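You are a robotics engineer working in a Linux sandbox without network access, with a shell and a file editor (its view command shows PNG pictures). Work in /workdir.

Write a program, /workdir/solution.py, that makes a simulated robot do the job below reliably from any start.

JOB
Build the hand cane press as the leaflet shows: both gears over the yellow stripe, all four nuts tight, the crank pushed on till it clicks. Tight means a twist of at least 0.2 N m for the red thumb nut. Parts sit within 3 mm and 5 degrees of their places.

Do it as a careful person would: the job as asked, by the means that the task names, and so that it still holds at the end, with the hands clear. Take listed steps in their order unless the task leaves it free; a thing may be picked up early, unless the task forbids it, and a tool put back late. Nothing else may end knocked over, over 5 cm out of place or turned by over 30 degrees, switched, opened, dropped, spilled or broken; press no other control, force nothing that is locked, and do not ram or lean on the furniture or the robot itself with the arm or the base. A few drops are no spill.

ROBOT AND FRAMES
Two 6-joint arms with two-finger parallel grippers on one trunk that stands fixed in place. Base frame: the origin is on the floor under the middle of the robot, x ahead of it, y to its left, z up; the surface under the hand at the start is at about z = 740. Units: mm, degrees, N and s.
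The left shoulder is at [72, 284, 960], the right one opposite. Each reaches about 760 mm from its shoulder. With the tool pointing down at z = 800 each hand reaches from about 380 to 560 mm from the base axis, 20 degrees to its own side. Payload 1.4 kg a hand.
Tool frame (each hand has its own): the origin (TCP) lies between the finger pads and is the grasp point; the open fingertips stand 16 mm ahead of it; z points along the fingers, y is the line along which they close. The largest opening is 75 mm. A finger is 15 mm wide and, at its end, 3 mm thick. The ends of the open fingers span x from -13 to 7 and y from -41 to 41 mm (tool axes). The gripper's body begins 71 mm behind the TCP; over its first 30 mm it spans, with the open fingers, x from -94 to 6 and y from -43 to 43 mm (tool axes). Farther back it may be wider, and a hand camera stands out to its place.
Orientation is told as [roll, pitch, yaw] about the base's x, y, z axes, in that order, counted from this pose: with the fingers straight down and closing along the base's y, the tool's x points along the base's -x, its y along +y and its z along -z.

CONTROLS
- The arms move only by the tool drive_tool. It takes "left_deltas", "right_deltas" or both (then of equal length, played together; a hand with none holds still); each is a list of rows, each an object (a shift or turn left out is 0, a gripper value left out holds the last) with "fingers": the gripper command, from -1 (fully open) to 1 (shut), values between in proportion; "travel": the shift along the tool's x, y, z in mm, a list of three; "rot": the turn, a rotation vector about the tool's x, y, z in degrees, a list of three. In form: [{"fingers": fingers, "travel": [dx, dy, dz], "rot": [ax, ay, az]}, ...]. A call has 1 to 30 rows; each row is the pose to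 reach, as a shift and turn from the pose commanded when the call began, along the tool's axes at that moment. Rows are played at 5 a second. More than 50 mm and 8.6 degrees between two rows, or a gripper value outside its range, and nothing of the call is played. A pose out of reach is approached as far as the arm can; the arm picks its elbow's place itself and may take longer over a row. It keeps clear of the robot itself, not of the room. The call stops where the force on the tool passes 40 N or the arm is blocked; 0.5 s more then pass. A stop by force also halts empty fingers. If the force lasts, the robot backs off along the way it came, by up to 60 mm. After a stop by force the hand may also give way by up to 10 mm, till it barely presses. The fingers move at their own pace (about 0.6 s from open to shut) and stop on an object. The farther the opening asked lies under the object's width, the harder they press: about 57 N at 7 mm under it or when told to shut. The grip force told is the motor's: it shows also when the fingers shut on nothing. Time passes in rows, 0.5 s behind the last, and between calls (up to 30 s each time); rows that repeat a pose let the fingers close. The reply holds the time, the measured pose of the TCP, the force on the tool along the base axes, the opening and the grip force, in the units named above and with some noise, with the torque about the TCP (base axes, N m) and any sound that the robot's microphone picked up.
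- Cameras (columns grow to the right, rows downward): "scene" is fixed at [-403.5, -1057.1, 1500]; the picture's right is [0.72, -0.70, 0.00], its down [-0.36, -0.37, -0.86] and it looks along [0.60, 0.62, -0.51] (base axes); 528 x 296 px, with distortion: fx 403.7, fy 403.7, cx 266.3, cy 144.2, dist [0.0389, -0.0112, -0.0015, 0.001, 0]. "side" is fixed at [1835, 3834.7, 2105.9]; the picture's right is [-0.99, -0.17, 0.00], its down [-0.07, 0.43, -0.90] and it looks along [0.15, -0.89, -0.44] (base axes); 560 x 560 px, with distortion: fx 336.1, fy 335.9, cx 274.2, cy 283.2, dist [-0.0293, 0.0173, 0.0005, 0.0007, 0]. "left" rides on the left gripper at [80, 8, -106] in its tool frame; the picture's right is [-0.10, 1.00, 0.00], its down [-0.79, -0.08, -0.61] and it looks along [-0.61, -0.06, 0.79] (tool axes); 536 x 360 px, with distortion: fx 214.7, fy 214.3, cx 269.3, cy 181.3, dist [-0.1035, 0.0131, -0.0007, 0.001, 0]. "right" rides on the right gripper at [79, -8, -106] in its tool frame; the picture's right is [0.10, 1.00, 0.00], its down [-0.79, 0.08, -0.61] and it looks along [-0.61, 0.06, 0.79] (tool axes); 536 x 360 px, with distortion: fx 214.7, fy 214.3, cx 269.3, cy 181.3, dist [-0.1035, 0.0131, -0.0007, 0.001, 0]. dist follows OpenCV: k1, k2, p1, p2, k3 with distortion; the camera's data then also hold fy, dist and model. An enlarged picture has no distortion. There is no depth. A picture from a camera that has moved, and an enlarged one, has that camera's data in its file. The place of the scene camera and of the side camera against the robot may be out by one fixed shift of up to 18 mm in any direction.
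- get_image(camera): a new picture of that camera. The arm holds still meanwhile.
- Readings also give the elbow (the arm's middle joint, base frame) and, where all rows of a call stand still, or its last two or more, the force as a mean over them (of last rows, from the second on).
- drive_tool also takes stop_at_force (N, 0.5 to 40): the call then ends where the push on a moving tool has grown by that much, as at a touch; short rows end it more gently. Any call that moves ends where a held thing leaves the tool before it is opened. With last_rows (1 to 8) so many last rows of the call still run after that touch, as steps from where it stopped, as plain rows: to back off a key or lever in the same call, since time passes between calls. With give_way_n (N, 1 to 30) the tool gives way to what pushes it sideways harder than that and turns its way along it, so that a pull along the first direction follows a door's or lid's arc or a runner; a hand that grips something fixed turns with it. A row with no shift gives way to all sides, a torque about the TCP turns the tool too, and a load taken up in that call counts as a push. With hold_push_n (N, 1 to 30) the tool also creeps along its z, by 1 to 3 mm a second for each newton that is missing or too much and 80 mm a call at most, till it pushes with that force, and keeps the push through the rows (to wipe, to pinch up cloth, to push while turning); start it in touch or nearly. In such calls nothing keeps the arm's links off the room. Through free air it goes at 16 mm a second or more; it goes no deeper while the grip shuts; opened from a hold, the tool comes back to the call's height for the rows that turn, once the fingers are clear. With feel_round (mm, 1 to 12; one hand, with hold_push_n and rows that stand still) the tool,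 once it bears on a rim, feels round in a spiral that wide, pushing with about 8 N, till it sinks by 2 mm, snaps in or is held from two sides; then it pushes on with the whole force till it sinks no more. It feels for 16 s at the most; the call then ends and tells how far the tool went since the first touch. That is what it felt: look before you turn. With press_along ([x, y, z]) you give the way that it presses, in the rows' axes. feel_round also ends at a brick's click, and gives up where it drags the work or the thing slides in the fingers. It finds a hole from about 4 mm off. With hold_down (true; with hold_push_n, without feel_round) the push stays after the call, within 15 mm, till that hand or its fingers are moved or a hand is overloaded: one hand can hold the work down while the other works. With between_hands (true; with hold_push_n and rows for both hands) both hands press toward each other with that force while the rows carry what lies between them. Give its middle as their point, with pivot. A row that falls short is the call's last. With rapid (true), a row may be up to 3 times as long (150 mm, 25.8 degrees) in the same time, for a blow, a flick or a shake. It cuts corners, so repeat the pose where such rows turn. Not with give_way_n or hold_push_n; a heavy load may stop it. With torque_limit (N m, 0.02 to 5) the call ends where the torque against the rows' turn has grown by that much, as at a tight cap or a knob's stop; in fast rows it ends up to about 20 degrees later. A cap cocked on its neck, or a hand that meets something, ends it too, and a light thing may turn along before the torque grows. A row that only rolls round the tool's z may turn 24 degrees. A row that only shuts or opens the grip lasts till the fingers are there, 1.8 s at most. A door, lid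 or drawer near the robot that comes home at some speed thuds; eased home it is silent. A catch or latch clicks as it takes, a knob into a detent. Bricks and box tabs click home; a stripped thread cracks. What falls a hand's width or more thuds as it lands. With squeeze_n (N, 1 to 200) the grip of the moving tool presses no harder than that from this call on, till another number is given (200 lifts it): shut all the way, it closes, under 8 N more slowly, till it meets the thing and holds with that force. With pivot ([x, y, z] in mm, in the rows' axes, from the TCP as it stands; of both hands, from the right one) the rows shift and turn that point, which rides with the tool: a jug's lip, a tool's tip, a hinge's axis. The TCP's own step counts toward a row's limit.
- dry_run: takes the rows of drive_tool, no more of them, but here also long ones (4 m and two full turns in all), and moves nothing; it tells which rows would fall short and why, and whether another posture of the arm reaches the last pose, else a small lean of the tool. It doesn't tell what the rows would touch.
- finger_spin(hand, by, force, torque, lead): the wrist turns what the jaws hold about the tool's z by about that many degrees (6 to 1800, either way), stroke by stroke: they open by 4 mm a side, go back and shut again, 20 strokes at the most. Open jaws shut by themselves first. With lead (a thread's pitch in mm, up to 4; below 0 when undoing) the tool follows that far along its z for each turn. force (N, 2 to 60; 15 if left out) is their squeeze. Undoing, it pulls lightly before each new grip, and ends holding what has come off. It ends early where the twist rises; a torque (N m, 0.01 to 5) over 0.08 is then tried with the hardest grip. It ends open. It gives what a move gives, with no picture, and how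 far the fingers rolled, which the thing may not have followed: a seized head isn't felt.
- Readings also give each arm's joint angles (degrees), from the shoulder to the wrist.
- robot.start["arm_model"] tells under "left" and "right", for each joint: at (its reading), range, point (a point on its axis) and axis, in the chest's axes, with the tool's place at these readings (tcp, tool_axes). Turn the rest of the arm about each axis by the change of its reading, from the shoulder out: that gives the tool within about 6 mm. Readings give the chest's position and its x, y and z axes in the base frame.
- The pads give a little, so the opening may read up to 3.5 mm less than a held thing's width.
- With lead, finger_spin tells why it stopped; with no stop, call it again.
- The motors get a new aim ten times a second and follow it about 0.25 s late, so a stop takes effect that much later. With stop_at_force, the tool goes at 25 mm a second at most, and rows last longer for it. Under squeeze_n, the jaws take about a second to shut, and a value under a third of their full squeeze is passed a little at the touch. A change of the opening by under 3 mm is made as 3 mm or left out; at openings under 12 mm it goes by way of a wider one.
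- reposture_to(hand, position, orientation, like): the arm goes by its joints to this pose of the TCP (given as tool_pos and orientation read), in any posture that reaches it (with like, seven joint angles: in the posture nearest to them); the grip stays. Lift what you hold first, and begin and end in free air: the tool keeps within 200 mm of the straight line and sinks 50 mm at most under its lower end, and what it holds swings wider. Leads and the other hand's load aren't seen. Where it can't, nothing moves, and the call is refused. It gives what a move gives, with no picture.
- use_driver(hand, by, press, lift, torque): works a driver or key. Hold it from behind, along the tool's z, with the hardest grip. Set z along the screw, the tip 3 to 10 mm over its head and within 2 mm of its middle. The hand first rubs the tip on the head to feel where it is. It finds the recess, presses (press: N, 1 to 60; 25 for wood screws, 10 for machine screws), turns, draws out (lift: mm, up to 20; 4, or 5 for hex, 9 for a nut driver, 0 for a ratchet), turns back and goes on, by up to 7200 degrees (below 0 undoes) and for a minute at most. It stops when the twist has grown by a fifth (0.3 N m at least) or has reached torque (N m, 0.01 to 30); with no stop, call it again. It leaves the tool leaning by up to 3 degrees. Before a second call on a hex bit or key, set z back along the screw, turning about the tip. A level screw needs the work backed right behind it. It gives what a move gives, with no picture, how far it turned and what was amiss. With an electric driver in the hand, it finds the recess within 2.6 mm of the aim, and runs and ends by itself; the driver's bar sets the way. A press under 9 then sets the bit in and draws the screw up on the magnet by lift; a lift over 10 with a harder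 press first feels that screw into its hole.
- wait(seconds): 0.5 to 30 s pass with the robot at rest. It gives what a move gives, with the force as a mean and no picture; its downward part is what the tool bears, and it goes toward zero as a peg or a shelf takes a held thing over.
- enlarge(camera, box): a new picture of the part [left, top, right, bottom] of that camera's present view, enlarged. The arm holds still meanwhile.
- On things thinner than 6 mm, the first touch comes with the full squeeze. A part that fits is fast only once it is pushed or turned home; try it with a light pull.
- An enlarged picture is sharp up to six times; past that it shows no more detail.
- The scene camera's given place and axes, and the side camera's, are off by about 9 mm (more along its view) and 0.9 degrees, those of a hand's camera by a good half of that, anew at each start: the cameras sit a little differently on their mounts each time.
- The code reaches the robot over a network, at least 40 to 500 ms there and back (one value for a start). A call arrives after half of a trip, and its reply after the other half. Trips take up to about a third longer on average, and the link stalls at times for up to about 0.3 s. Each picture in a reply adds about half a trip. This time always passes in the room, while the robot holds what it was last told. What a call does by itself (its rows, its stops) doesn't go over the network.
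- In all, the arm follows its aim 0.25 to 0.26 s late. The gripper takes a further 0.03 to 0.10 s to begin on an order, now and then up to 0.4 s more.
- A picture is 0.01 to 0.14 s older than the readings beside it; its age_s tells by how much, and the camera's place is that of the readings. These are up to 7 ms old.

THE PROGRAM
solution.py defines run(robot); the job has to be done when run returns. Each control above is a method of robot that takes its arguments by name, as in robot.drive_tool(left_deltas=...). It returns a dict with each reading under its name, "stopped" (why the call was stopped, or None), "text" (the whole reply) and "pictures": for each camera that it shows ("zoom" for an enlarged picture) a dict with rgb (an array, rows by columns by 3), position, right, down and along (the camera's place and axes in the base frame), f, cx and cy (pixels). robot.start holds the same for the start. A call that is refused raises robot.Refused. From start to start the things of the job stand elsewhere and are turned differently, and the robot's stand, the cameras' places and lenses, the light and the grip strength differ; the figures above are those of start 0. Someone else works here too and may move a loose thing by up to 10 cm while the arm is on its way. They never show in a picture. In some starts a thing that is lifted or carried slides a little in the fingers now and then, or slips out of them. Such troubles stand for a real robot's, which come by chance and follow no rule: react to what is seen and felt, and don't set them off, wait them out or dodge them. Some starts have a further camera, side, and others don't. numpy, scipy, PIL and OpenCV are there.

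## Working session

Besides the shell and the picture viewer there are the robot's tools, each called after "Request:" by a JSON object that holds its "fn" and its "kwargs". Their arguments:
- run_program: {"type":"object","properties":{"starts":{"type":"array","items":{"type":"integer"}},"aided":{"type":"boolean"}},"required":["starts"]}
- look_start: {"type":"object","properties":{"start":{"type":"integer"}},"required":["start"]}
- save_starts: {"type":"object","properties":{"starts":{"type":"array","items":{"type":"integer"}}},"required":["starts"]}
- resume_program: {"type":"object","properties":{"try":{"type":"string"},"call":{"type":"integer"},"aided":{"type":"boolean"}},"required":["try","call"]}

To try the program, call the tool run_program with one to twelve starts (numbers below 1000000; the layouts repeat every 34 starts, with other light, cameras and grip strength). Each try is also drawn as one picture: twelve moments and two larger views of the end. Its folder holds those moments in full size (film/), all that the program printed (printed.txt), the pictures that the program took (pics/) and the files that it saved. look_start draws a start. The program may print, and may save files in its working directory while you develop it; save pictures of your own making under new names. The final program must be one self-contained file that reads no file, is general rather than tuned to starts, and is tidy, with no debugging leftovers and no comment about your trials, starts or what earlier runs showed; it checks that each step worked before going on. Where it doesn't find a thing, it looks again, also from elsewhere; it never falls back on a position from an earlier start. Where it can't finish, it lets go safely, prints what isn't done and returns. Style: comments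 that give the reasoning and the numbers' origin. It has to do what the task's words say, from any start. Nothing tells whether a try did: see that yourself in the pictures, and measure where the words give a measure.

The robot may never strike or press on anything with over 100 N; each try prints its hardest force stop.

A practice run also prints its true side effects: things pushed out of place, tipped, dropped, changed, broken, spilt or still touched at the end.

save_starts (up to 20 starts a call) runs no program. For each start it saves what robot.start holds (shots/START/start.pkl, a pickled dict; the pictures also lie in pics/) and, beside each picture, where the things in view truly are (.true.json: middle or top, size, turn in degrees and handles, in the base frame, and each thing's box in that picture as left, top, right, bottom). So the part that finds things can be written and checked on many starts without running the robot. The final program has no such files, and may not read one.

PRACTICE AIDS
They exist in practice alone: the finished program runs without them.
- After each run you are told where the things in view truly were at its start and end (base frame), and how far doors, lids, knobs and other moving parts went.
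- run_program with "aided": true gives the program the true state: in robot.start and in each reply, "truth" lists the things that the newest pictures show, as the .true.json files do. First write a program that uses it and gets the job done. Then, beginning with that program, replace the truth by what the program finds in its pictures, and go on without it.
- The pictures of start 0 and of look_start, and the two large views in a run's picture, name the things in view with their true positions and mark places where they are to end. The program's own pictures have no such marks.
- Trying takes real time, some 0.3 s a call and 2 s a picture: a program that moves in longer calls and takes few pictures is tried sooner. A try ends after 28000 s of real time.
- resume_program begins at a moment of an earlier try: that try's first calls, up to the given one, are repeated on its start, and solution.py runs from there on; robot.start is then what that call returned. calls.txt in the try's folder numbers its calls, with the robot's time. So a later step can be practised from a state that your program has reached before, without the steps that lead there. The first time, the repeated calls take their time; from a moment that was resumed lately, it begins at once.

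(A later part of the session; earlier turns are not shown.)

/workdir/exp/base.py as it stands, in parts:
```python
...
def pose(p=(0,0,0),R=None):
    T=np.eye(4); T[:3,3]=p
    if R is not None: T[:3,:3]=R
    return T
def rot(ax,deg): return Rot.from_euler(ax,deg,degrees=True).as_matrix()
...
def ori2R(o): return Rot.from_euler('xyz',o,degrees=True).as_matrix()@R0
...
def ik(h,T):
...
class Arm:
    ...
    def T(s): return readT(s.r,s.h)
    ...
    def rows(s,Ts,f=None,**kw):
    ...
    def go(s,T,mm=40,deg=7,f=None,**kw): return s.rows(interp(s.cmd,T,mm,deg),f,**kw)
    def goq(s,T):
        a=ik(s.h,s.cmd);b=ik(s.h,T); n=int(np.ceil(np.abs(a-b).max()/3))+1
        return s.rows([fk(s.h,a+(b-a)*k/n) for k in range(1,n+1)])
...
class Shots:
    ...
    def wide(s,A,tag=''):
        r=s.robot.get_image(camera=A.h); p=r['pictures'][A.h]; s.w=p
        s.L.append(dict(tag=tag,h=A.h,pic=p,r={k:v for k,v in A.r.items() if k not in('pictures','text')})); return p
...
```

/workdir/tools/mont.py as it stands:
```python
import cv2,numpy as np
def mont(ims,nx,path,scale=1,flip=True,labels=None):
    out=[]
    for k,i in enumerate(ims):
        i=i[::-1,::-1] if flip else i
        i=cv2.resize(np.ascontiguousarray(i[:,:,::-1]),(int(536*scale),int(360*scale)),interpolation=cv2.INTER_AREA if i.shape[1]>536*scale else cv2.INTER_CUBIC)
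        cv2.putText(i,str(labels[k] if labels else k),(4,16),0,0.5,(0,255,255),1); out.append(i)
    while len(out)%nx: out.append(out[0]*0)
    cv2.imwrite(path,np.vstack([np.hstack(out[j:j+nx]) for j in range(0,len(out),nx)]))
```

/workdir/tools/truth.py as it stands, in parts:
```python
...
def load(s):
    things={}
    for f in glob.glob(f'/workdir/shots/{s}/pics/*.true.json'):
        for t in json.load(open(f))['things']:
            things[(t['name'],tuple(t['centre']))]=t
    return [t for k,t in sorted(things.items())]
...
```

```bash
cd /workdir; cat tools/vis.py; cat tools/fr.py tools/partsP.py
```

```text
class Picture:
    """An enlarged (so undistorted) picture; camera is its best known pose in the base frame."""

    def __init__(self, data, camera):
        self.camera, self.f, self.middle = camera, data['f'], np.array([data['cx'], data['cy']])
        self.rgb = cv2.GaussianBlur(data['rgb'].astype(np.float32), (0, 0), 0.9)
        self.size = np.array(self.rgb.shape[1::-1])
        tone = np.log(self.rgb + 25)
        self.gx = cv2.Sobel(tone, cv2.CV_32F, 1, 0, ksize=3, scale=1 / 8)
        self.gy = cv2.Sobel(tone, cv2.CV_32F, 0, 1, ksize=3, scale=1 / 8)
        self.maps = {}

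    def project(self, points):
        X = (points - self.camera[:3, 3]) @ self.camera[:3, :3]
        depth = np.maximum(X[..., 2], 1.0)
        return X[..., :2] / depth[..., None] * self.f + self.middle, depth

    def inside(self, u, margin=2):
        return np.all((u >= margin) & (u <= self.size - 1 - margin), axis=-1)

    def colour(self, name):
        if name not in self.maps:
            r,g,b=(self.rgb+6).transpose(2,0,1)
            self.maps[name]=np.clip((np.minimum(g/r,g/b*1.1)-1.1)/0.2,0,1).astype(np.float32)
        return self.maps[name]

    def ridges(self):
        if 'ridges' not in self.maps:
            gx,gy=[cv2.resize(g,None,fx=.5,fy=.5,interpolation=cv2.INTER_AREA) for g in (self.gx,self.gy)]
            xx,xy,yy=(gx*gx).sum(2),(gx*gy).sum(2),(gy*gy).sum(2)
            out=[]
            for a in np.arange(8)*np.pi/8:
                c,s=np.cos(a),np.sin(a)
                along=np.sqrt(np.maximum(c*c*xx+2*c*s*xy+s*s*yy,0)); across=np.sqrt(np.maximum(xx+yy-along**2,0))
                e=np.maximum(along-1.5*across,0); e=(e/(e+0.04)).astype(np.float32)
                out.append(cv2.GaussianBlur(cv2.dilate(e,np.ones((3,3))),(0,0),1.0))
            self.maps['ridges']=np.array(out)
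        return self.maps['ridges']

def sample(image,u):
    u=u.astype(np.float32)
    return cv2.remap(image,u[...,0],u[...,1],cv2.INTER_LINEAR,borderMode=cv2.BORDER_REPLICATE)

def edges_in(pic,S,T,most=600,others=()):
    eye=pic.camera[:3,3]
    k,outline=S.seen_edges(apply(inv(T),eye),most)
    X=apply(T,S.points[k]); u,depth=pic.project(X)
    t=pic.project(X+0.1*S.tangents[k]@T[:3,:3].T)[0]-u
    keep=pic.inside(u)&(depth>20)&(norm(t)*depth/pic.f>0.025)
    for S2,T2,g in others:
        keep[keep]=~S2.hides(apply(inv(T2),X[keep]),apply(inv(T2),eye),g)
    k,outline,X,u,depth,t=[a[keep] for a in (k,outline,X,u,depth,unit(t))]
    n=np.c_[t[:,1],-t[:,0]]
    out=pic.project(X+0.1*(S.n1[k]+S.n2[k])@T[:3,:3].T)[0]-u
    n*=np.where(np.sum(out*n,axis=1)<0,-1,1)[:,None]
    # pixels along the normal per mm of point movement
    R=pic.camera[:3,:3]; x=(u-pic.middle)/pic.f
    J=(np.c_[n,-np.sum(n*x,axis=1)]*(pic.f/depth)[:,None])@R.T
    return k,outline,X,u,n,J

def candidates(pic,u,n,reach,outline,colour,plain):
    s=np.arange(-reach-1,reach+2)
    grid=u[:,None]+s[None,:,None]*n[:,None]
    gx,gy=sample(pic.gx,grid),sample(pic.gy,grid)
    nx,ny=n[:,0,None,None].astype(np.float32),n[:,1,None,None].astype(np.float32)
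    along,across=norm(gx*nx+gy*ny),norm(gx*ny-gy*nx)
    a,b,c=along[:,:-2],along[:,1:-1],along[:,2:]
    peak=(b>=a)&(b>c)
    offset=s[1:-1]+np.where(peak,0.5*(a-c)/np.minimum(a-2*b+c,-1e-6),0)
    e=np.maximum(b-1.2*across[:,1:-1]-0.004,0)*peak
    w=e/(e+0.04)
    if colour is not None:
        m=pic.colour(colour)
        inner=sample(m,grid[:,1:-1]-2.5*n[:,None]); outer=sample(m,grid[:,1:-1]+2.5*n[:,None])
        fit=np.where(outline[:,None],inner*(1-0.5*outer),np.minimum(inner,outer))
        w=w*np.where(plain[:,None],0.1+0.9*fit,1)
    best=np.argsort(-w,axis=1)[:,:4]
    return np.take_along_axis(offset,best,1),np.take_along_axis(w,best,1)

def settle(J,offset,w,sigmas,H0,g0):
    step=np.zeros(J.shape[1])
    for sigma in sigmas:
        r=offset-(J@step)[:,None]
        p=w*np.exp(-0.5*(r/sigma)**2); tot=p.sum(1)
        weight=tot/(tot+0.1)/sigma**2*0.2; aim=(p*offset).sum(1)/(tot+1e-9)
        H=(J.T*weight)@J
        step=np.linalg.solve(H+H0,(J.T*weight)@aim+g0)
    return step,H,tot,aim,weight

def search(pic,S,T,reach,colour,plainf):
    k,outline,X,u,n,J=edges_in(pic,S,T,150)
    if len(k)<20: return 0,np.zeros(2)
    M=pic.ridges(); H,W=M.shape[1:]
    d=np.arange(-reach//2,reach//2+1); dx,dy=[a.ravel() for a in np.meshgrid(d,d)]
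    b=np.round(np.arctan2(n[:,1],n[:,0])/(np.pi/8)).astype(int)%8
    def gather(m,b,u):
        x=np.clip(np.round(u[:,0]/2-.25).astype(int)[:,None]+dx,0,W-1); y=np.clip(np.round(u[:,1]/2-.25).astype(int)[:,None]+dy,0,H-1)
        return m.ravel()[(b[:,None]*H+y)*W+x]
    sc=gather(M,b,u).mean(0)
    if colour:
        m=cv2.resize(pic.colour(colour),(W,H),interpolation=cv2.INTER_AREA); o=outline&plainf[k]
        sc=sc+0.5*(gather(m,b[o]*0,u[o]-4*n[o])-0.5*gather(m,b[o]*0,u[o]+4*n[o])).mean(0)
    i=sc.argmax()
    return sc[i],2.0*np.array([dx[i],dy[i]])

def refine(pic,S,T,colour,plainf,sig=(20,5),reaches=(14,8,5,3),others=()):
    T0=T; H0=np.diag(1/np.repeat(sig,3)**2.)
    for reach in reaches:
        k,outline,X,u,n,J=edges_in(pic,S,T,600,others)
        if len(k)<20: return T,0,None
        off,w=candidates(pic,u,n,reach,outline,colour,plainf[k])
        J6=np.c_[J,np.radians(np.cross(X-T[:3,3],J))]
        step,H,tot,aim,weight=settle(J6,off,w,np.geomspace(reach/2,max(reach/5,0.8),4),H0,H0@gap(T,T0))
        T=nudge(T,step)
    return T,np.mean(tot/(tot+0.1)),(k,J,J6,aim-J6@step,weight,H)

def overlay(pic,S,T,im=None,col=(255,0,255),sc=1):
    if im is None: im=cv2.resize(np.clip(pic.rgb,0,255).astype(np.uint8),None,fx=sc,fy=sc,interpolation=cv2.INTER_CUBIC)
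    u=edges_in(pic,S,T,None)[3]
    for a,b in ((u+.5)*sc-.5).round().astype(int): cv2.circle(im,(a,b),0,col)
    return im
def camT(p): return pose(p['position'],np.linalg.svd(np.array([p['right'],p['down'],p['along']]).T)[0]@np.linalg.svd(np.array([p['right'],p['down'],p['along']]).T)[2])
def swing(pic,T,d):
    u=pic.project(T[:3,3])[0]*0+pic.size/2; ray=lambda u: pic.camera[:3,:3]@np.r_[(u-pic.middle)/pic.f,1]
    R=least_turn(ray(u),ray(u+d+1e-6)); e=pic.camera[:3,3]
    return pose(e)@pose(axes=R)@pose(-e)@T
def shapefit(build,P,free,views,colour,plain,iters=4,reaches=(6,4,3),prior=3.0,pitch=2.0,others=()):
    # views: list of [pics, T]
    for it in range(iters):
        S=Shape(*build(P),pitch=pitch); pl=plain(S.points)
        dC=[]
        for n in free:
            pc,mk=build({**P,n:P[n]+1e-3}); dC.append((np.vstack(list(pc)+[m for m,_ in mk])-S.corners)/1e-3)
        dC=np.array(dC); A=np.eye(len(free))/prior**2; b=np.zeros(len(free)); sc=[]
        for v in views:
            v[1],s,info=refine(v[0],S,v[1],colour,pl,reaches=reaches,others=v[2] if len(v)>2 else ()); sc.append(s)
            if info is None or s<0.4: continue
            k,J,J6,r,w,H=info
            dX=(dC[:,S.ends[k,0]]*(1-S.part[k])+dC[:,S.ends[k,1]]*S.part[k])@v[1][:3,:3].T
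            Jp=(dX*J).sum(2).T; Hi=np.linalg.inv(H+np.eye(6)*1e-3); B=(Jp.T*w)@J6
            A+=(Jp.T*w)@Jp-B@Hi@B.T; b+=(Jp.T*w)@r-B@Hi@((J6.T*w)@r)
        d=np.linalg.solve(A,b)
        for n,x in zip(free,d): P[n]=P[n]+1.3*x
    sd=np.sqrt(np.diag(np.linalg.inv(A)))
    print(' '.join(f'{n}={P[n]:.2f}({s:.2f})' for n,s in zip(free,sd)),'| score',np.mean(sc).round(3))
    return S,np.array(sc)
def groupfit(P,free,groups,iters=4,reaches=(6,4),prior=3.0,pitch=1.0,colour=None,sig=(20,5),quiet=False,minsc=0.3):
    # groups: [T, [(pic, build(P), others)], T0]
    for it in range(iters):
        A=np.eye(len(free))/prior**2; b=np.zeros(len(free)); sc=[]; cache={}
        for g in groups:
            H0=np.diag(1/np.repeat(sig if len(g)<4 else g[3],3)**2.)
            for pic,build,oth in g[1]:
                if build not in cache:
                    S=Shape(*build(P),pitch=pitch); dC=[]
                    for n in free:
                        pc,mk=build({**P,n:P[n]+1e-3}); dC.append((np.vstack(list(pc)+[m for m,_ in mk])-S.corners)/1e-3)
                    cache[build]=S,np.array(dC).reshape(len(free),len(S.corners),3)
            for reach in reaches:
                T=g[0]; parts=[]
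                for pic,build,oth in g[1]:
                    S,dC=cache[build]
                    k,outline,X,u,n,J=edges_in(pic,S,T,400,oth)
                    if len(k)<10: continue
                    off,w=candidates(pic,u,n,reach,outline,colour,np.ones(len(k),bool))
                    dX=(dC[:,S.ends[k,0]]*(1-S.part[k])+dC[:,S.ends[k,1]]*S.part[k])@T[:3,:3].T
                    parts.append((np.c_[J,np.radians(np.cross(X-T[:3,3],J))],off,w,(dX*J).sum(2).T))
                if not parts: break
                J6,off,w,Jp=[np.vstack(a) for a in zip(*parts)]
                step,H,tot,aim,w=settle(J6,off,w,np.geomspace(reach/2,max(reach/5,0.8),4),H0,H0@gap(T,g[2]))
                g[0]=nudge(T,step)
            if not parts: sc.append(0); continue
            r=aim-J6@step; sc.append(np.mean(tot/(tot+.1)))
            if sc[-1]<minsc: continue
            Hi=np.linalg.inv(H+H0); B=(Jp.T*w)@J6
            A+=(Jp.T*w)@Jp-B@Hi@B.T; b+=(Jp.T*w)@r-B@Hi@((J6.T*w)@r+H0@gap(g[0],g[2]))
        if free:
            d=np.linalg.solve(A,b)
            for n,x in zip(free,d): P[n]=P[n]+1.2*x
    if not quiet:
        sd=np.sqrt(np.diag(np.linalg.inv(A))) if free else []
        print(' '.join(f'{n}={P[n]:.2f}({s:.1f})' for n,s in zip(free,sd)),'| score',np.mean(sc).round(3))
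    return np.array(sc)
FP=dict(bh=12,cx=64,ct=8,wy0=-72,wy1=68,wz=36,py0=16,py1=44,pz=157,ch=4,pierz=82,piny=-58,pinz=98,pinr=3.5,gz=95,gy=60,sy=31,sr=4,rx=25,ry0=30,ry1=35,rz=16,yx0=-94,yx1=-78,yy=74)
def frame_pieces(p):
    x=(p['cx']-p['ct'],p['cx']+p['ct'])
    post=prism('x',x,[(p['py0'],p['wz']),(p['py1'],p['wz']),(p['py1'],p['pz']),(p['py0']+p['ch'],p['pz']),(p['py0'],p['pz']-p['ch'])])
    stud=lathe('z',[(p['pz'],p['sr']),(p['sz']-p['sc'],p['sr']),(p['sz'],p['sr']-p['sc2'])],(p['cx'],p['sy']),16)
    cheek=mirrored([post,stud],'y')+[prism('x',x,[(p['wy0'],p['bh']),(p['wy1'],p['bh']),(p['gy'],p['wz']),(p['wy0'],p['wz'])]),
       box(x,(p['wy0'],-p['py1']),(p['wz'],p['pierz'])),prism('x',x,[(p['py1'],p['wz']),(p['gy'],p['wz']),(p['py1'],p['gz'])]),
       lathe('z',[(p['pierz'],p['pinr']),(p['pinz']-p['pc'],p['pinr']),(p['pinz'],p['pinr']-p['pc2'])],(p['cx'],p['piny']),16)]
    rails=mirrored([box((-p['rx'],p['rx']),(p['ry0'],p['ry1']),(p['bh'],p['rz']))],'y')
    stripe=np.array([(p['yx0'],-p['yy'],p['bh']),(p['yx1'],-p['yy'],p['bh']),(p['yx1'],p['yy'],p['bh']),(p['yx0'],p['yy'],p['bh'])],float)
    return mirrored(cheek,'x')+rails+[box((-p['bx'],p['bx']),(-p['by'],p['by']),(p['b0'],p['bh']))],[(stripe,UP)]
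def ring(axis,at,r,mid,sgn,sides=16):
    return prism(axis,[at],circle(r,mid,sides)),np.eye(3)['xyz'.index(axis)]*sgn
def blockb(top,bottom):
    def b(P):
        X=(-P['hx'],P['hx']);h=P['h'];r=P['r'];c=P['c']
        a=np.linspace(0,1,5)*np.arccos(np.clip(c/r,-.9,.9)); ys=list(r*np.sin(a))+[P['web']]; zs=list(h+c-r*np.cos(a))+[h]
        pcs=[prism('x',X,[(ys[i],zs[i] if top else h),(ys[i+1],zs[i+1] if top else h),(ys[i+1],-zs[i+1] if bottom else -h),(ys[i],-zs[i] if bottom else -h)]) for i in range(5)]
        pcs+=mirrored([box((P['g'],P['hx']),(P['web'],P['hy']),(-h,h))],'x')
        return mirrored(pcs,'y'),[]
    return b
def bridgeb(P): return [box((-P['hx'],P['hx']),(-P['hy'],P['hy']),(-P['h'],P['h']))],[ring('z',s*P['h'],P['r'],(0,t*P['y']),s) for s in(1,-1) for t in (1,-1)]
def nutb(P): return [lathe('z',[(-P['h'],P['R']),(P['h'],P['R'])],sides=24)],[ring('z',s*P['h'],P['r'],(0,0),s) for s in(1,-1)]
def feedb(P):
    return [box((-P['hx'],P['hx']),(-P['hy'],P['hy']),(-12,P['t']))]+mirrored([box((P['f0'],P['f1']),(P['fy0'],P['fy1']),(P['t'],P['h']))],'x'),[ring('z',z,P['r'],(t*P['x'],P['y']),s) for s,z in((1,P['t']),(-1,-12)) for t in(1,-1)]
def panb(P):
    X,Y,x,y,h,t=P['X'],P['Y'],P['x'],P['y'],P['h'],P['t']
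    wall=[np.array([(s*x,y,-13),(s*x,y-t,-13),(s*X,Y,h),(s*X,Y-t,h)]) for s in(1,-1)]
    end=[np.array([(x,s*y,-13),(x-t,s*y,-13),(X,s*Y,h),(X-t,s*Y,h)]) for s in(1,-1)]
    return mirrored([np.vstack(wall)],'y')+mirrored([np.vstack(end)],'x')+[box((-x,x),(-y,y),(-13,-11.5))],[]
def strb(P):
    return [box((-P['hx'],P['hx']),(-P['hy'],P['hy']),(P['z']-1.5,P['z'])),box((-P['fx'],P['fx']),(-P['fy'],P['fy']),(P['z'],P['h']))],[]
def rollb(P):
    return [lathe('x',[(P['g0'],P['gr']),(P['g1'],P['gr'])],sides=32),lathe('x',[(-P['b'],P['br']),(P['b'],P['br'])],sides=32),lathe('x',[(P['g1'],P['sr']),(P['e']-1,P['sr']),(P['e'],P['sr']-1)],sides=16)],[ring('x',P['g0'],P['sr'],(0,0),-1)]
def crankb(P):
    # socket opens towards -x at x=0, arm hangs down
    L=P['L']
    return [lathe('x',[(0,P['R']),(P['H'],P['R'])],sides=24),box((P['a0'],P['a1']),(-P['w'],P['w']),(-L,0)),lathe('x',[(P['b0'],P['br']),(P['b1'],P['br'])],(0,-L)),
      lathe('x',[(P['b1'],P['h0']),(P['hx1'],P['hr']),(P['hx2'],P['hr2']),(P['hx3'],P['h3'])],(0,-L))],[ring('x',0,P['r'],(0,0),-1)]
PARTS={'brass bearing block':(blockb(1,0),dict(hx=12.5,hy=20,h=14,r=7.5,c=0.5,web=15.5,g=8.7),['hy']),
'white spacer block':(blockb(1,1),dict(hx=12.5,hy=20,h=27,r=7.5,c=0.5,web=15.5,g=8.7),['hy']),
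'black top block':(blockb(0,1),dict(hx=12.5,hy=20,h=13,r=7.5,c=0.5,web=15.5,g=8.7),['hy']),
'clamp bridge':(bridgeb,dict(hx=11,hy=44,h=7,r=4.8,y=30.5),['hy']),
'red thumb nut':(nutb,dict(R=12.3,h=8,r=4),['h']),
'feed plate':(feedb,dict(hx=74,hy=15.5,t=-8,f0=20,f1=24,fy0=-15,fy1=15,h=12,r=5,x=65,y=0),['hx']),
'juice pan':(panb,dict(X=54,Y=29,x=52,y=27,h=13,t=1.5),['X']),
'pulp strainer':(strb,dict(hx=49,hy=24,z=-2,fx=18,fy=1.5,h=10.5),['hx','h']),
'short-shafted roller':(rollb,dict(g0=-92,g1=-82,gr=26,b=50,br=23,sr=7,e=80),['g0','e']),
'long-shafted roller':(rollb,dict(g0=-92,g1=-82,gr=26,b=50,br=23,sr=7,e=105),['g0']),
'crank':(crankb,dict(R=12,H=22,a0=0.5,a1=9,w=7,L=65,b0=0,b1=10,br=9,h0=6,hx1=20,hr=9.5,hx2=55,hr2=9.5,hx3=60,h3=6,r=7.3),['L'])}
```

```bash
cd /workdir; ls view shots/1 shots/1/pics runs/010_start1; cat tools/truth.py exp/e3.py; python3 tools/truth.py | head -70
```

```text
runs/010_start1:
calls.txt
film
film.png
pics
printed.txt
shots.pkl
solution.py

shots/1:
pics
start.pkl

shots/1/pics:
000_left.json
000_left.png
000_left.true.json
000_right.json
000_right.png
000_right.true.json
000_scene.json
000_scene.png
000_scene.true.json
000_side.json
000_side.png
000_side.true.json

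view:
a.png
m0.png
m1.png
import json,glob,sys,pickle,os,numpy as np
def load(s):
    things={}
    for f in glob.glob(f'/workdir/shots/{s}/pics/*.true.json'):
        for t in json.load(open(f))['things']:
            things[(t['name'],tuple(t['centre']))]=t
    return [t for k,t in sorted(things.items())]
if __name__=='__main__':
  names=set()
  for s in range(34):
    T=load(s)
    d=pickle.load(open(f'shots/{s}/start.pkl','rb'))
    fr=[t for t in T if 'frame' in t['name']][0]
    names|={t['name'] for t in T}
    print(s,len(T),'frame',fr['centre'][:2],fr['yaw'],'|',' '.join(f"{t['name'].split()[0]}:t{t['tilt']}z{t['foot_top_z'][0]:.0f}" for t in T if (t['tilt']!=0 or t['foot_top_z'][0]<745) and 'frame' not in t['name'] and not ('roller' in t['name'] and t['tilt']==90 and t['foot_top_z'][0]==753)))
  print(names)
def run(robot):
    tr=robot.start['truth']
    F=np.array([t for t in tr if 'frame' in t['name']][0]['centre'])
    S=Shots(robot); rng=np.random.default_rng(2)
    AA={h:Arm(robot,h) for h in SIDE}
    def zoombox(A,b,tag):
        r=robot.enlarge(camera=A.h,box=b); S.L.append(dict(tag=tag,h=A.h,pic=r['pictures']['zoom'],r={k:v for k,v in A.r.items() if k not in('pictures','text')}))
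    for h in('right','left'):
        A=AA[h]; sg=SIDE[h]
        A.repo(P([400,sg*380,1020],[0,-55,0]))
        for f in (-1,-0.4,0.3,1,-1):
            A.rows([A.cmd]*3,f=f); print(f,A.r[h+'_opening'],A.r[h+'_finger_force'])
            zoombox(A,[0,0,536,360],'fing_w'); zoombox(A,[150,100,390,260],'fing')
        mine=[t for t in tr if 'frame' not in t['name'] and sg*(t['centre'][1]-F[1])>0]
        if h=='right': mine.append(dict(name='crank',centre=[F[0]+10,F[1]-340,770],size=[110,30,60]))
        C=np.mean([t['centre'] for t in mine],0)
        poses=[]
        while len(poses)<12:
            az=rng.uniform(-75,75); el=rng.uniform(15,80)
            T=aimpose(h,C+np.r_[rng.normal(0,50,2),0],rng.uniform(200,330),az,el,rng.uniform(-30,30))
            if not ok(ik(h,T)): continue
            d=T[:3,3]-F; cam=(T@[80,0,-106,1])[:3]
            if T[2,3]<860 or cam[2]<870 or (max(abs(d[0]),abs(d[1]))<190 and T[2,3]<985) or T[0,3]<300 or (sg*(cam[1]-F[1])<170 and cam[2]<985): continue
            poses.append((az,T))
        poses.sort(key=lambda a:a[0])
        for az,T in poses:
            A.goq(T); w=S.wide(A,'w'); zoombox(A,[60,0,476,280],'wz')
            for t in mine:
                u=project(w,t['centre'])[0]
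                if 60<u[0]<476 and 15<u[1]<200 and np.dot(np.array(t['centre'])-w['position'],w['along'])>60:
                    S.zoom(A,t['centre'],np.linalg.norm(t['size'])/2*.75+22,t['name']); S.L[-1]['true']=t
        A.repo(P([300,sg*400,1000],[0,-10,0]))
    # the right gripper, seen by the left camera
    R,Lf=AA['right'],AA['left']
    for o,dz in (([0,-45,0],0),([0,-45,60],0),([0,-45,-40],0),([60,-45,0],0),([0,-85,70],0)):
        T=P([400,-70,1060],o)
        if not ok(ik('right',T)): print('no',o); continue
        R.goq(T); X=(R.T()@[-10,0,-60,1])[:3]
        T2=aimpose('left',X,300,-75,15,0)
        if not ok(ik('left',T2)): print('no2',ik('left',T2)); continue
        Lf.goq(T2); S.wide(Lf,'gw'); S.zoom(Lf,X,130,'grip')
    S.save()
0 16 frame [532.0, -334.0] -135.0 | brass:t20z740 red:t90z735
1 16 frame [613.0, 40.0] -90.0 | white:t90z740
2 16 frame [613.0, 90.0] -90.0 | juice:t8z740 red:t42z734
3 16 frame [598.0, 139.0] -89.0 | feed:t12z740 red:t45z737
4 16 frame [613.0, 40.0] -90.0 | brass:t26z740
5 16 frame [606.0, 38.0] -91.0 | black:t16z740 feed:t9z740 red:t90z735
6 16 frame [612.0, 88.0] -90.0 | 
7 16 frame [551.0, 29.0] -89.0 | feed:t0z740
8 16 frame [613.0, 40.0] -90.0 | feed:t19z740
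9 16 frame [613.0, 40.0] -90.0 | feed:t8z740 red:t36z735 white:t16z740 white:t90z740
10 16 frame [540.0, 84.0] -87.0 | brass:t21z740 white:t16z740
11 16 frame [497.0, 181.0] -89.0 | 
12 16 frame [563.0, -10.0] -90.0 | brass:t56z740
13 16 frame [563.0, 40.0] -90.0 | feed:t13z740
14 16 frame [613.0, -10.0] -90.0 | white:t16z740
15 16 frame [663.0, -10.0] -90.0 | black:t16z740 feed:t7z740
16 16 frame [563.0, 90.0] -90.0 | 
17 16 frame [613.0, -13.0] -89.0 | brass:t20z740 feed:t11z740 juice:t5z740
18 16 frame [613.0, 40.0] -90.0 | white:t16z740
19 16 frame [613.0, 40.0] -90.0 | 
20 16 frame [554.0, 137.0] -89.0 | brass:t15z740 feed:t11z740 red:t39z734
21 16 frame [513.0, 190.0] -90.0 | feed:t10z740 red:t42z737 white:t90z740
22 16 frame [584.0, 77.0] -89.0 | red:t90z740 red:t35z734 white:t16z740
23 16 frame [573.0, 30.0] -87.0 | red:t15z737
24 16 frame [563.0, 90.0] -90.0 | 
25 16 frame [581.0, 132.0] -90.0 | black:t16z740 white:t90z740
26 16 frame [565.0, 33.0] -88.0 | 
27 16 frame [529.0, 132.0] -94.0 | juice:t0z740
28 16 frame [563.0, 190.0] -90.0 | black:t90z740
29 16 frame [568.0, 132.0] -93.0 | brass:t12z740
30 16 frame [613.0, 90.0] -90.0 | black:t90z740 feed:t18z740
31 16 frame [625.0, -17.0] -90.0 | 
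32 16 frame [613.0, 40.0] -90.0 | juice:t5z740
33 16 frame [559.0, 86.0] -88.0 | juice:t8z740
{'long-shafted roller', 'juice pan', 'feed plate', 'hand press frame', 'pulp strainer', 'short-shafted roller', 'clamp bridge', 'brass bearing block', 'white spacer block', 'red thumb nut', 'black top block'}
```

Request:
{"fn": "look_start", "kwargs": {"start": 1}}

```text
time: 0.0
left_tool_pos: [267.6, 455.6, 1025.9]
left_orientation: [0.8, -0.1, 0.4]
left_contact_force: [1.4, -0.1, 0.3]
left_ft_torque: [-0.02, 0.01, 0.0]
left_opening: 74.9
left_finger_force: 0.0
left_joint angles: [-31.5, 5.5, 0.0, 88.4, 85.6, 90.6, -31.1]
left_elbow: [98.9, 323.8, 1223.2]
right_tool_pos: [256.1, -469.4, 988.2]
right_orientation: [-0.8, 0.6, -0.4]
right_contact_force: [1.7, -0.3, 0.0]
right_ft_torque: [0.03, -0.02, 0.01]
right_opening: 74.9
right_finger_force: 0.1
right_joint angles: [-34.6, 4.8, 0.0, 97.9, 77.4, 91.0, -34.3]
right_elbow: [94.0, -324.0, 1223.1]
chest position: [0.0, 0.0, 959.9]
chest axes: [[1.0, -0.0004, 0.0], [0.0004, 1.0, 0.0], [0.0, 0.0, 1.0]]
pictures: runs/011_start1/pics/000_scene.png, runs/011_start1/pics/000_right.png, runs/011_start1/pics/000_left.png, runs/011_start1/pics/000_side.png
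```

View /workdir/runs/011_start1/pics/000_scene.png

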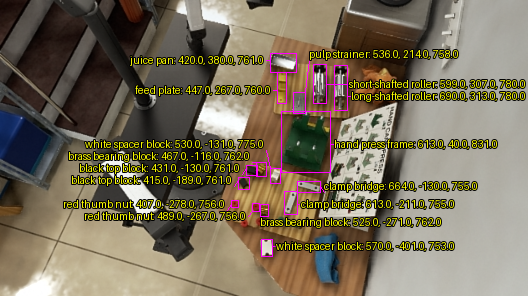

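```bash
cd /workdir; python3 - <<'E'
import sys,pickle
sys.path.insert(0,'tools')
from mont import mont
L=pickle.load(open('runs/010_start1/shots.pkl','rb'))
ims=[s['pic']['rgb'] for s in L if s['tag']=='wz']
mont(ims[::2],3,'view/a.png',0.9)
E
```

```text
(no output)
```

View /workdir/view/a.png

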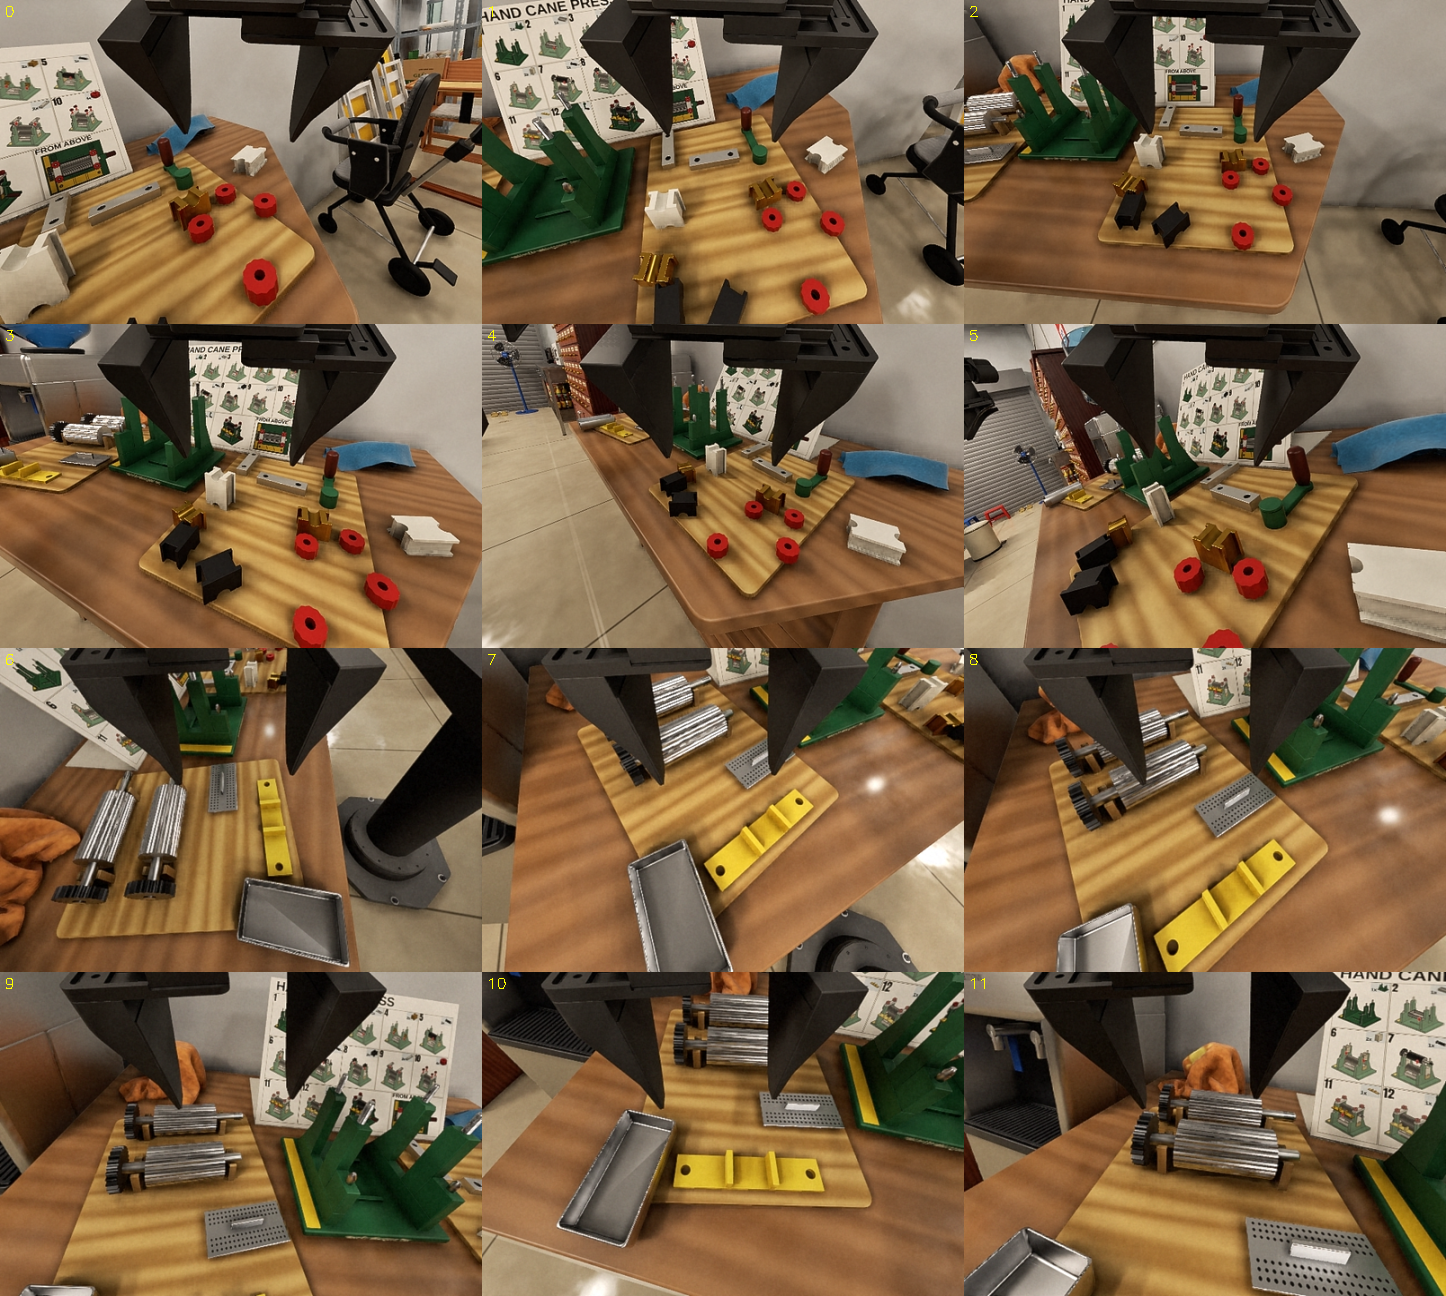

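```bash
cd /workdir; cat > exp/e4.py <<'E'
def run(robot):
    tr=robot.start['truth']
    t=[t for t in tr if 'frame' in t['name']][0]
    F=pose([t['centre'][0],t['centre'][1],740],rot('z',t['yaw']))
    A=Arm(robot,'right'); S=Shots(robot)
    G=F@pose([64,-60,62],rot('z',90)@ori2R([0,-50,0]))
    print(ik('right',G))
    pre=G@pose([0,0,-90])
    A.goq(pose([0,0,120])@pre); A.goq(pre); S.wide(A); A.go(G,15); S.wide(A)
    A.rows([A.cmd]*5,f=1); print(A.r['text'])
    for k in range(10):
        A.go(pose([-16,0,0])@A.cmd,8)
        print(k,A.T()[:3,3],A.cmd[:3,3]-A.T()[:3,3],A.r['right_contact_force'],A.r['right_ft_torque'],A.r['right_orientation'],A.r['right_opening'])
        if A.r['stopped']: break
    S.wide(A)
    A.cmd=A.cmd; A.rows([A.cmd]*4,f=-1); A.go(A.cmd@pose([0,0,-90])); S.wide(A)
E
cat exp/base.py exp/e4.py > solution.py
```

```text
(no output)
```

Request:
{"fn": "run_program", "kwargs": {"starts": [1], "aided": true}}

```text
start 1: the program ran to its end; ended at 24 s after 18 calls; force stops 1, the hardest at 40 N; side effects: none; picture: runs/012_start1/film.png
truly, at the start (base frame, mm): short-shafted roller middle [599.0, 307.0, 780.0], turned -110.0 degrees; hand press frame middle [613.0, 40.0, 831.0], turned -90.0 degrees; long-shafted roller middle [690.0, 313.0, 780.0], turned -113.0 degrees; juice pan middle [420.0, 380.0, 761.0], turned 0.0 degrees; pulp strainer middle [536.0, 214.0, 758.0], turned -78.0 degrees; feed plate middle [447.0, 267.0, 760.0], turned -78.0 degrees; brass bearing block middle [467.0, -116.0, 762.0], turned 163.0 degrees; white spacer block middle [530.0, -131.0, 775.0], turned -8.0 degrees; black top block middle [431.0, -130.0, 761.0], turned -90.0 degrees; clamp bridge middle [664.0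, -130.0, 755.0], turned -90.0 degrees; brass bearing block middle [525.0, -271.0, 762.0], turned 9.0 degrees; white spacer block middle [570.0, -401.0, 753.0], turned 157.0 degrees; black top block middle [415.0, -189.0, 761.0], turned 50.0 degrees; clamp bridge middle [613.0, -211.0, 755.0], turned -4.0 degrees; red thumb nut middle [407.0, -278.0, 756.0], turned -156.0 degrees; red thumb nut middle [489.0, -267.0, 756.0], turned -90.0 degrees
truly, at the end (base frame, mm): short-shafted roller middle [599.0, 307.0, 780.0], turned -110.0 degrees; hand press frame middle [560.0, 26.0, 831.0], turned -93.0 degrees; long-shafted roller middle [690.0, 313.0, 780.0], turned -113.0 degrees; juice pan middle [420.0, 380.0, 761.0], turned 0.0 degrees; pulp strainer middle [536.0, 214.0, 758.0], turned -78.0 degrees; feed plate middle [447.0, 267.0, 760.0], turned -78.0 degrees; brass bearing block middle [467.0, -116.0, 762.0], turned 163.0 degrees; white spacer block middle [530.0, -131.0, 775.0], turned -8.0 degrees; black top block middle [431.0, -130.0, 761.0], turned -90.0 degrees; clamp bridge middle [664.0, -130.0, 755.0], turned -90.0 degrees; brass bearing block middle [525.0, -271.0, 762.0], turned 9.0 degrees; white spacer block middle [570.0, -401.0, 753.0], turned 157.0 degrees; black top block middle [415.0, -189.0, 761.0], turned 50.0 degrees; clamp bridge middle [613.0, -211.0, 755.0], turned -4.0 degrees; red thumb nut middle [407.0, -278.0, 756.0], turned -156.0 degrees; red thumb nut middle [489.0, -267.0, 756.0], turned -90.0 degrees
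[35.01 48.75 88.3  -1.36 26.07 24.24]
time: 12.9
left_tool_pos: [267.5, 455.6, 1025.9]
left_orientation: [0.8, -0.1, 0.4]
left_contact_force: [-0.7, 0.5, 1.1]
left_mean force: [0.03, -0.02, -0.18]
left_ft_torque: [0.0, 0.0, -0.03]
left_opening: 74.9
left_finger_force: 0.0
left_joint angles: [-31.4, 5.5, 0.0, 88.4, 85.6, 90.6, -31.1]
left_elbow: [98.9, 323.8, 1223.2]
right_tool_pos: [550.2, -22.0, 804.9]
right_orientation: [2.8, -49.9, -4.0]
right_contact_force: [-7.0, -1.9, 2.5]
right_mean force: [-5.39, -2.43, 1.31]
right_ft_torque: [0.48, -0.18, -0.47]
right_opening: 16.0
right_finger_force: 57.9
right_joint angles: [35.3, 48.1, 0.0, 88.8, -1.0, 116.5, 27.1]
right_elbow: [236.9, -175.0, 1136.1]
right joints allow a turn about the tool's z of: [90.0, -140.0]
chest position: [-0.1, 0.0, 959.9]
chest axes: [[1.0, 0.0, 0.0001], [0.0, 1.0, 0.0], [-0.0001, 0.0, 1.0]]
0 [548.1 -19.1 805.7] [-11.1  -4.9  -3.7] [8.4, 6.2, 0.0] [-0.28, 0.52, -0.55] [3.7, -51.5, -4.8] 16.0
1 [547.1 -18.6 806. ] [-26.1  -5.4  -4. ] [20.6, 11.4, -4.2] [-0.84, 0.46, -0.5] [5.1, -54.3, -5.5] 16.0
2 [541.  -19.5 805.7] [-36.   -4.5  -3.7] [23.4, 10.3, -8.0] [-0.78, 0.0, -0.3] [5.9, -55.7, -5.8] 16.4
3 [529.6 -21.6 806.1] [-40.6  -2.4  -4.1] [25.3, 10.8, -7.7] [-0.73, 0.04, -0.23] [5.7, -56.1, -6.0] 16.4
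4 [516.1 -23.3 806.6] [-43.1  -0.7  -4.6] [26.1, 9.8, -8.6] [-0.73, 0.1, -0.21] [5.6, -56.2, -6.5] 16.4
5 [501.  -24.7 806.8] [-44.    0.7  -4.8] [26.2, 9.0, -6.6] [-0.91, 0.17, -0.22] [5.4, -56.4, -7.1] 16.0
6 [485.6 -26.1 808.8] [-44.6   2.1  -6.8] [25.0, 8.4, -15.0] [-0.67, 0.18, -0.35] [5.4, -56.1, -7.4] 16.0
STOP stopped in row 2 (right hand): the force on the tool passed its limit at 40 N (the readings are from after the stop); the commanded pose is now the measured one
7 [476.6 -29.1 808.4] [0. 0. 0.] [-1.3, -1.3, 0.5] [-0.13, -0.11, -0.28] [5.0, -56.6, -7.7] 16.0
```

View /workdir/runs/012_start1/film.png

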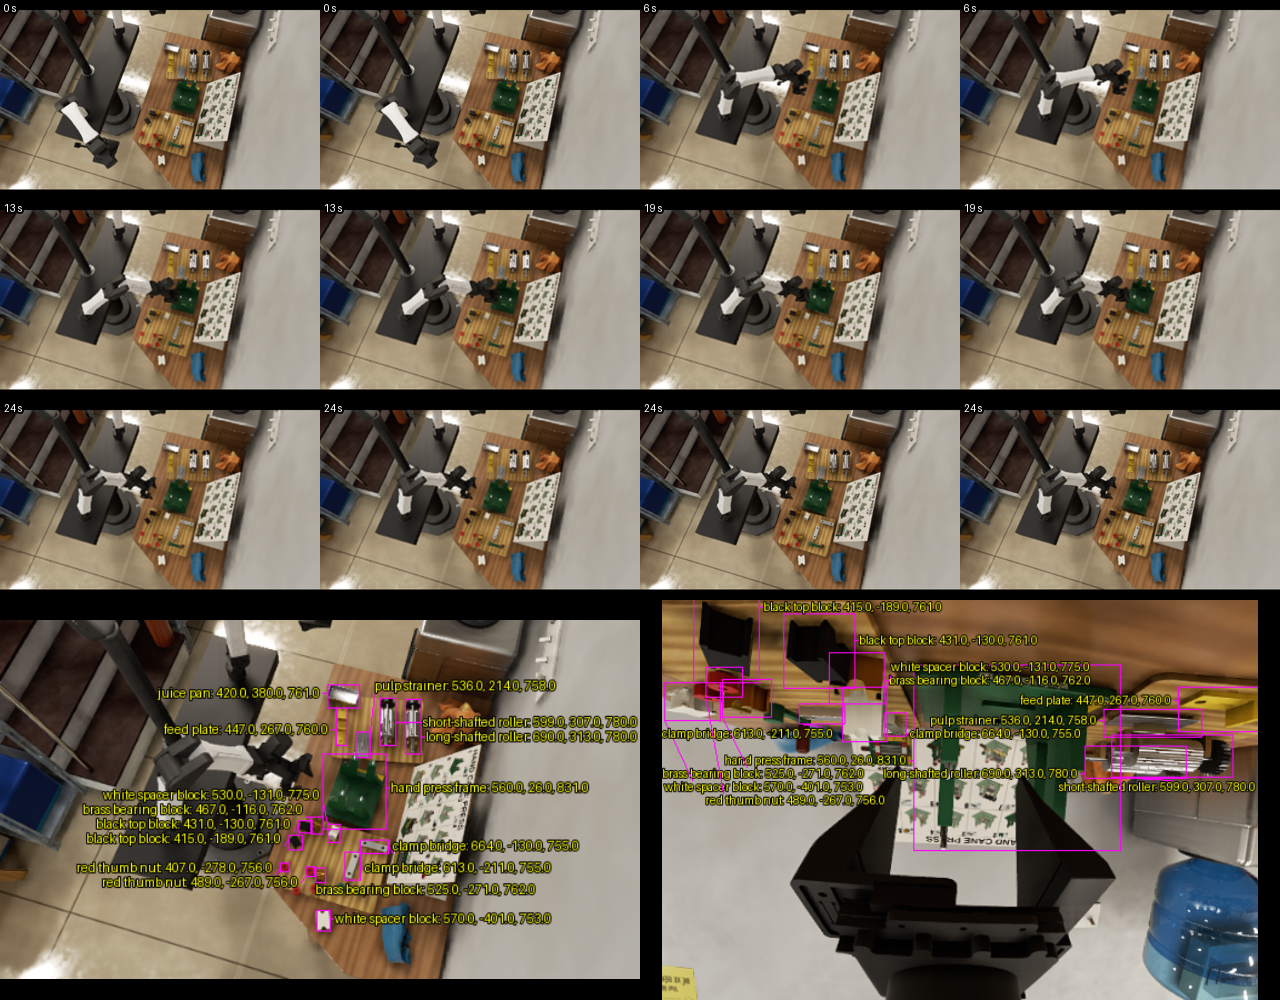

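```bash
cd /workdir; ls runs/012_start1 runs/012_start1/pics; cat runs/012_start1/calls.txt; python3 - <<'E'
import sys,glob,cv2
sys.path.insert(0,'tools')
from mont import mont
mont([cv2.imread(f)[:,:,::-1] for f in sorted(glob.glob('runs/012_start1/pics/*right.png'))][1:],2,'view/a.png',1.2)
E
```

```text
runs/012_start1:
calls.txt
film
film.png
pics
printed.txt
solution.py

runs/012_start1/pics:
000_left.json
000_left.png
000_right.json
000_right.png
000_scene.json
000_scene.png
000_side.json
000_side.png
004_right.json
004_right.png
006_right.json
006_right.png
018_right.json
018_right.png
022_right.json
022_right.png
1 6.0 s drive_tool
2 8.6 s drive_tool
3 8.7 s get_image
4 10.7 s drive_tool
5 10.8 s get_image
6 12.9 s drive_tool
7 13.9 s drive_tool
8 14.9 s drive_tool
9 15.9 s drive_tool
10 16.9 s drive_tool
11 17.9 s drive_tool
12 18.9 s drive_tool
13 19.9 s drive_tool
14 21.1 s drive_tool
15 21.2 s get_image
16 23.0 s drive_tool
17 24.2 s drive_tool
18 24.3 s get_image
```

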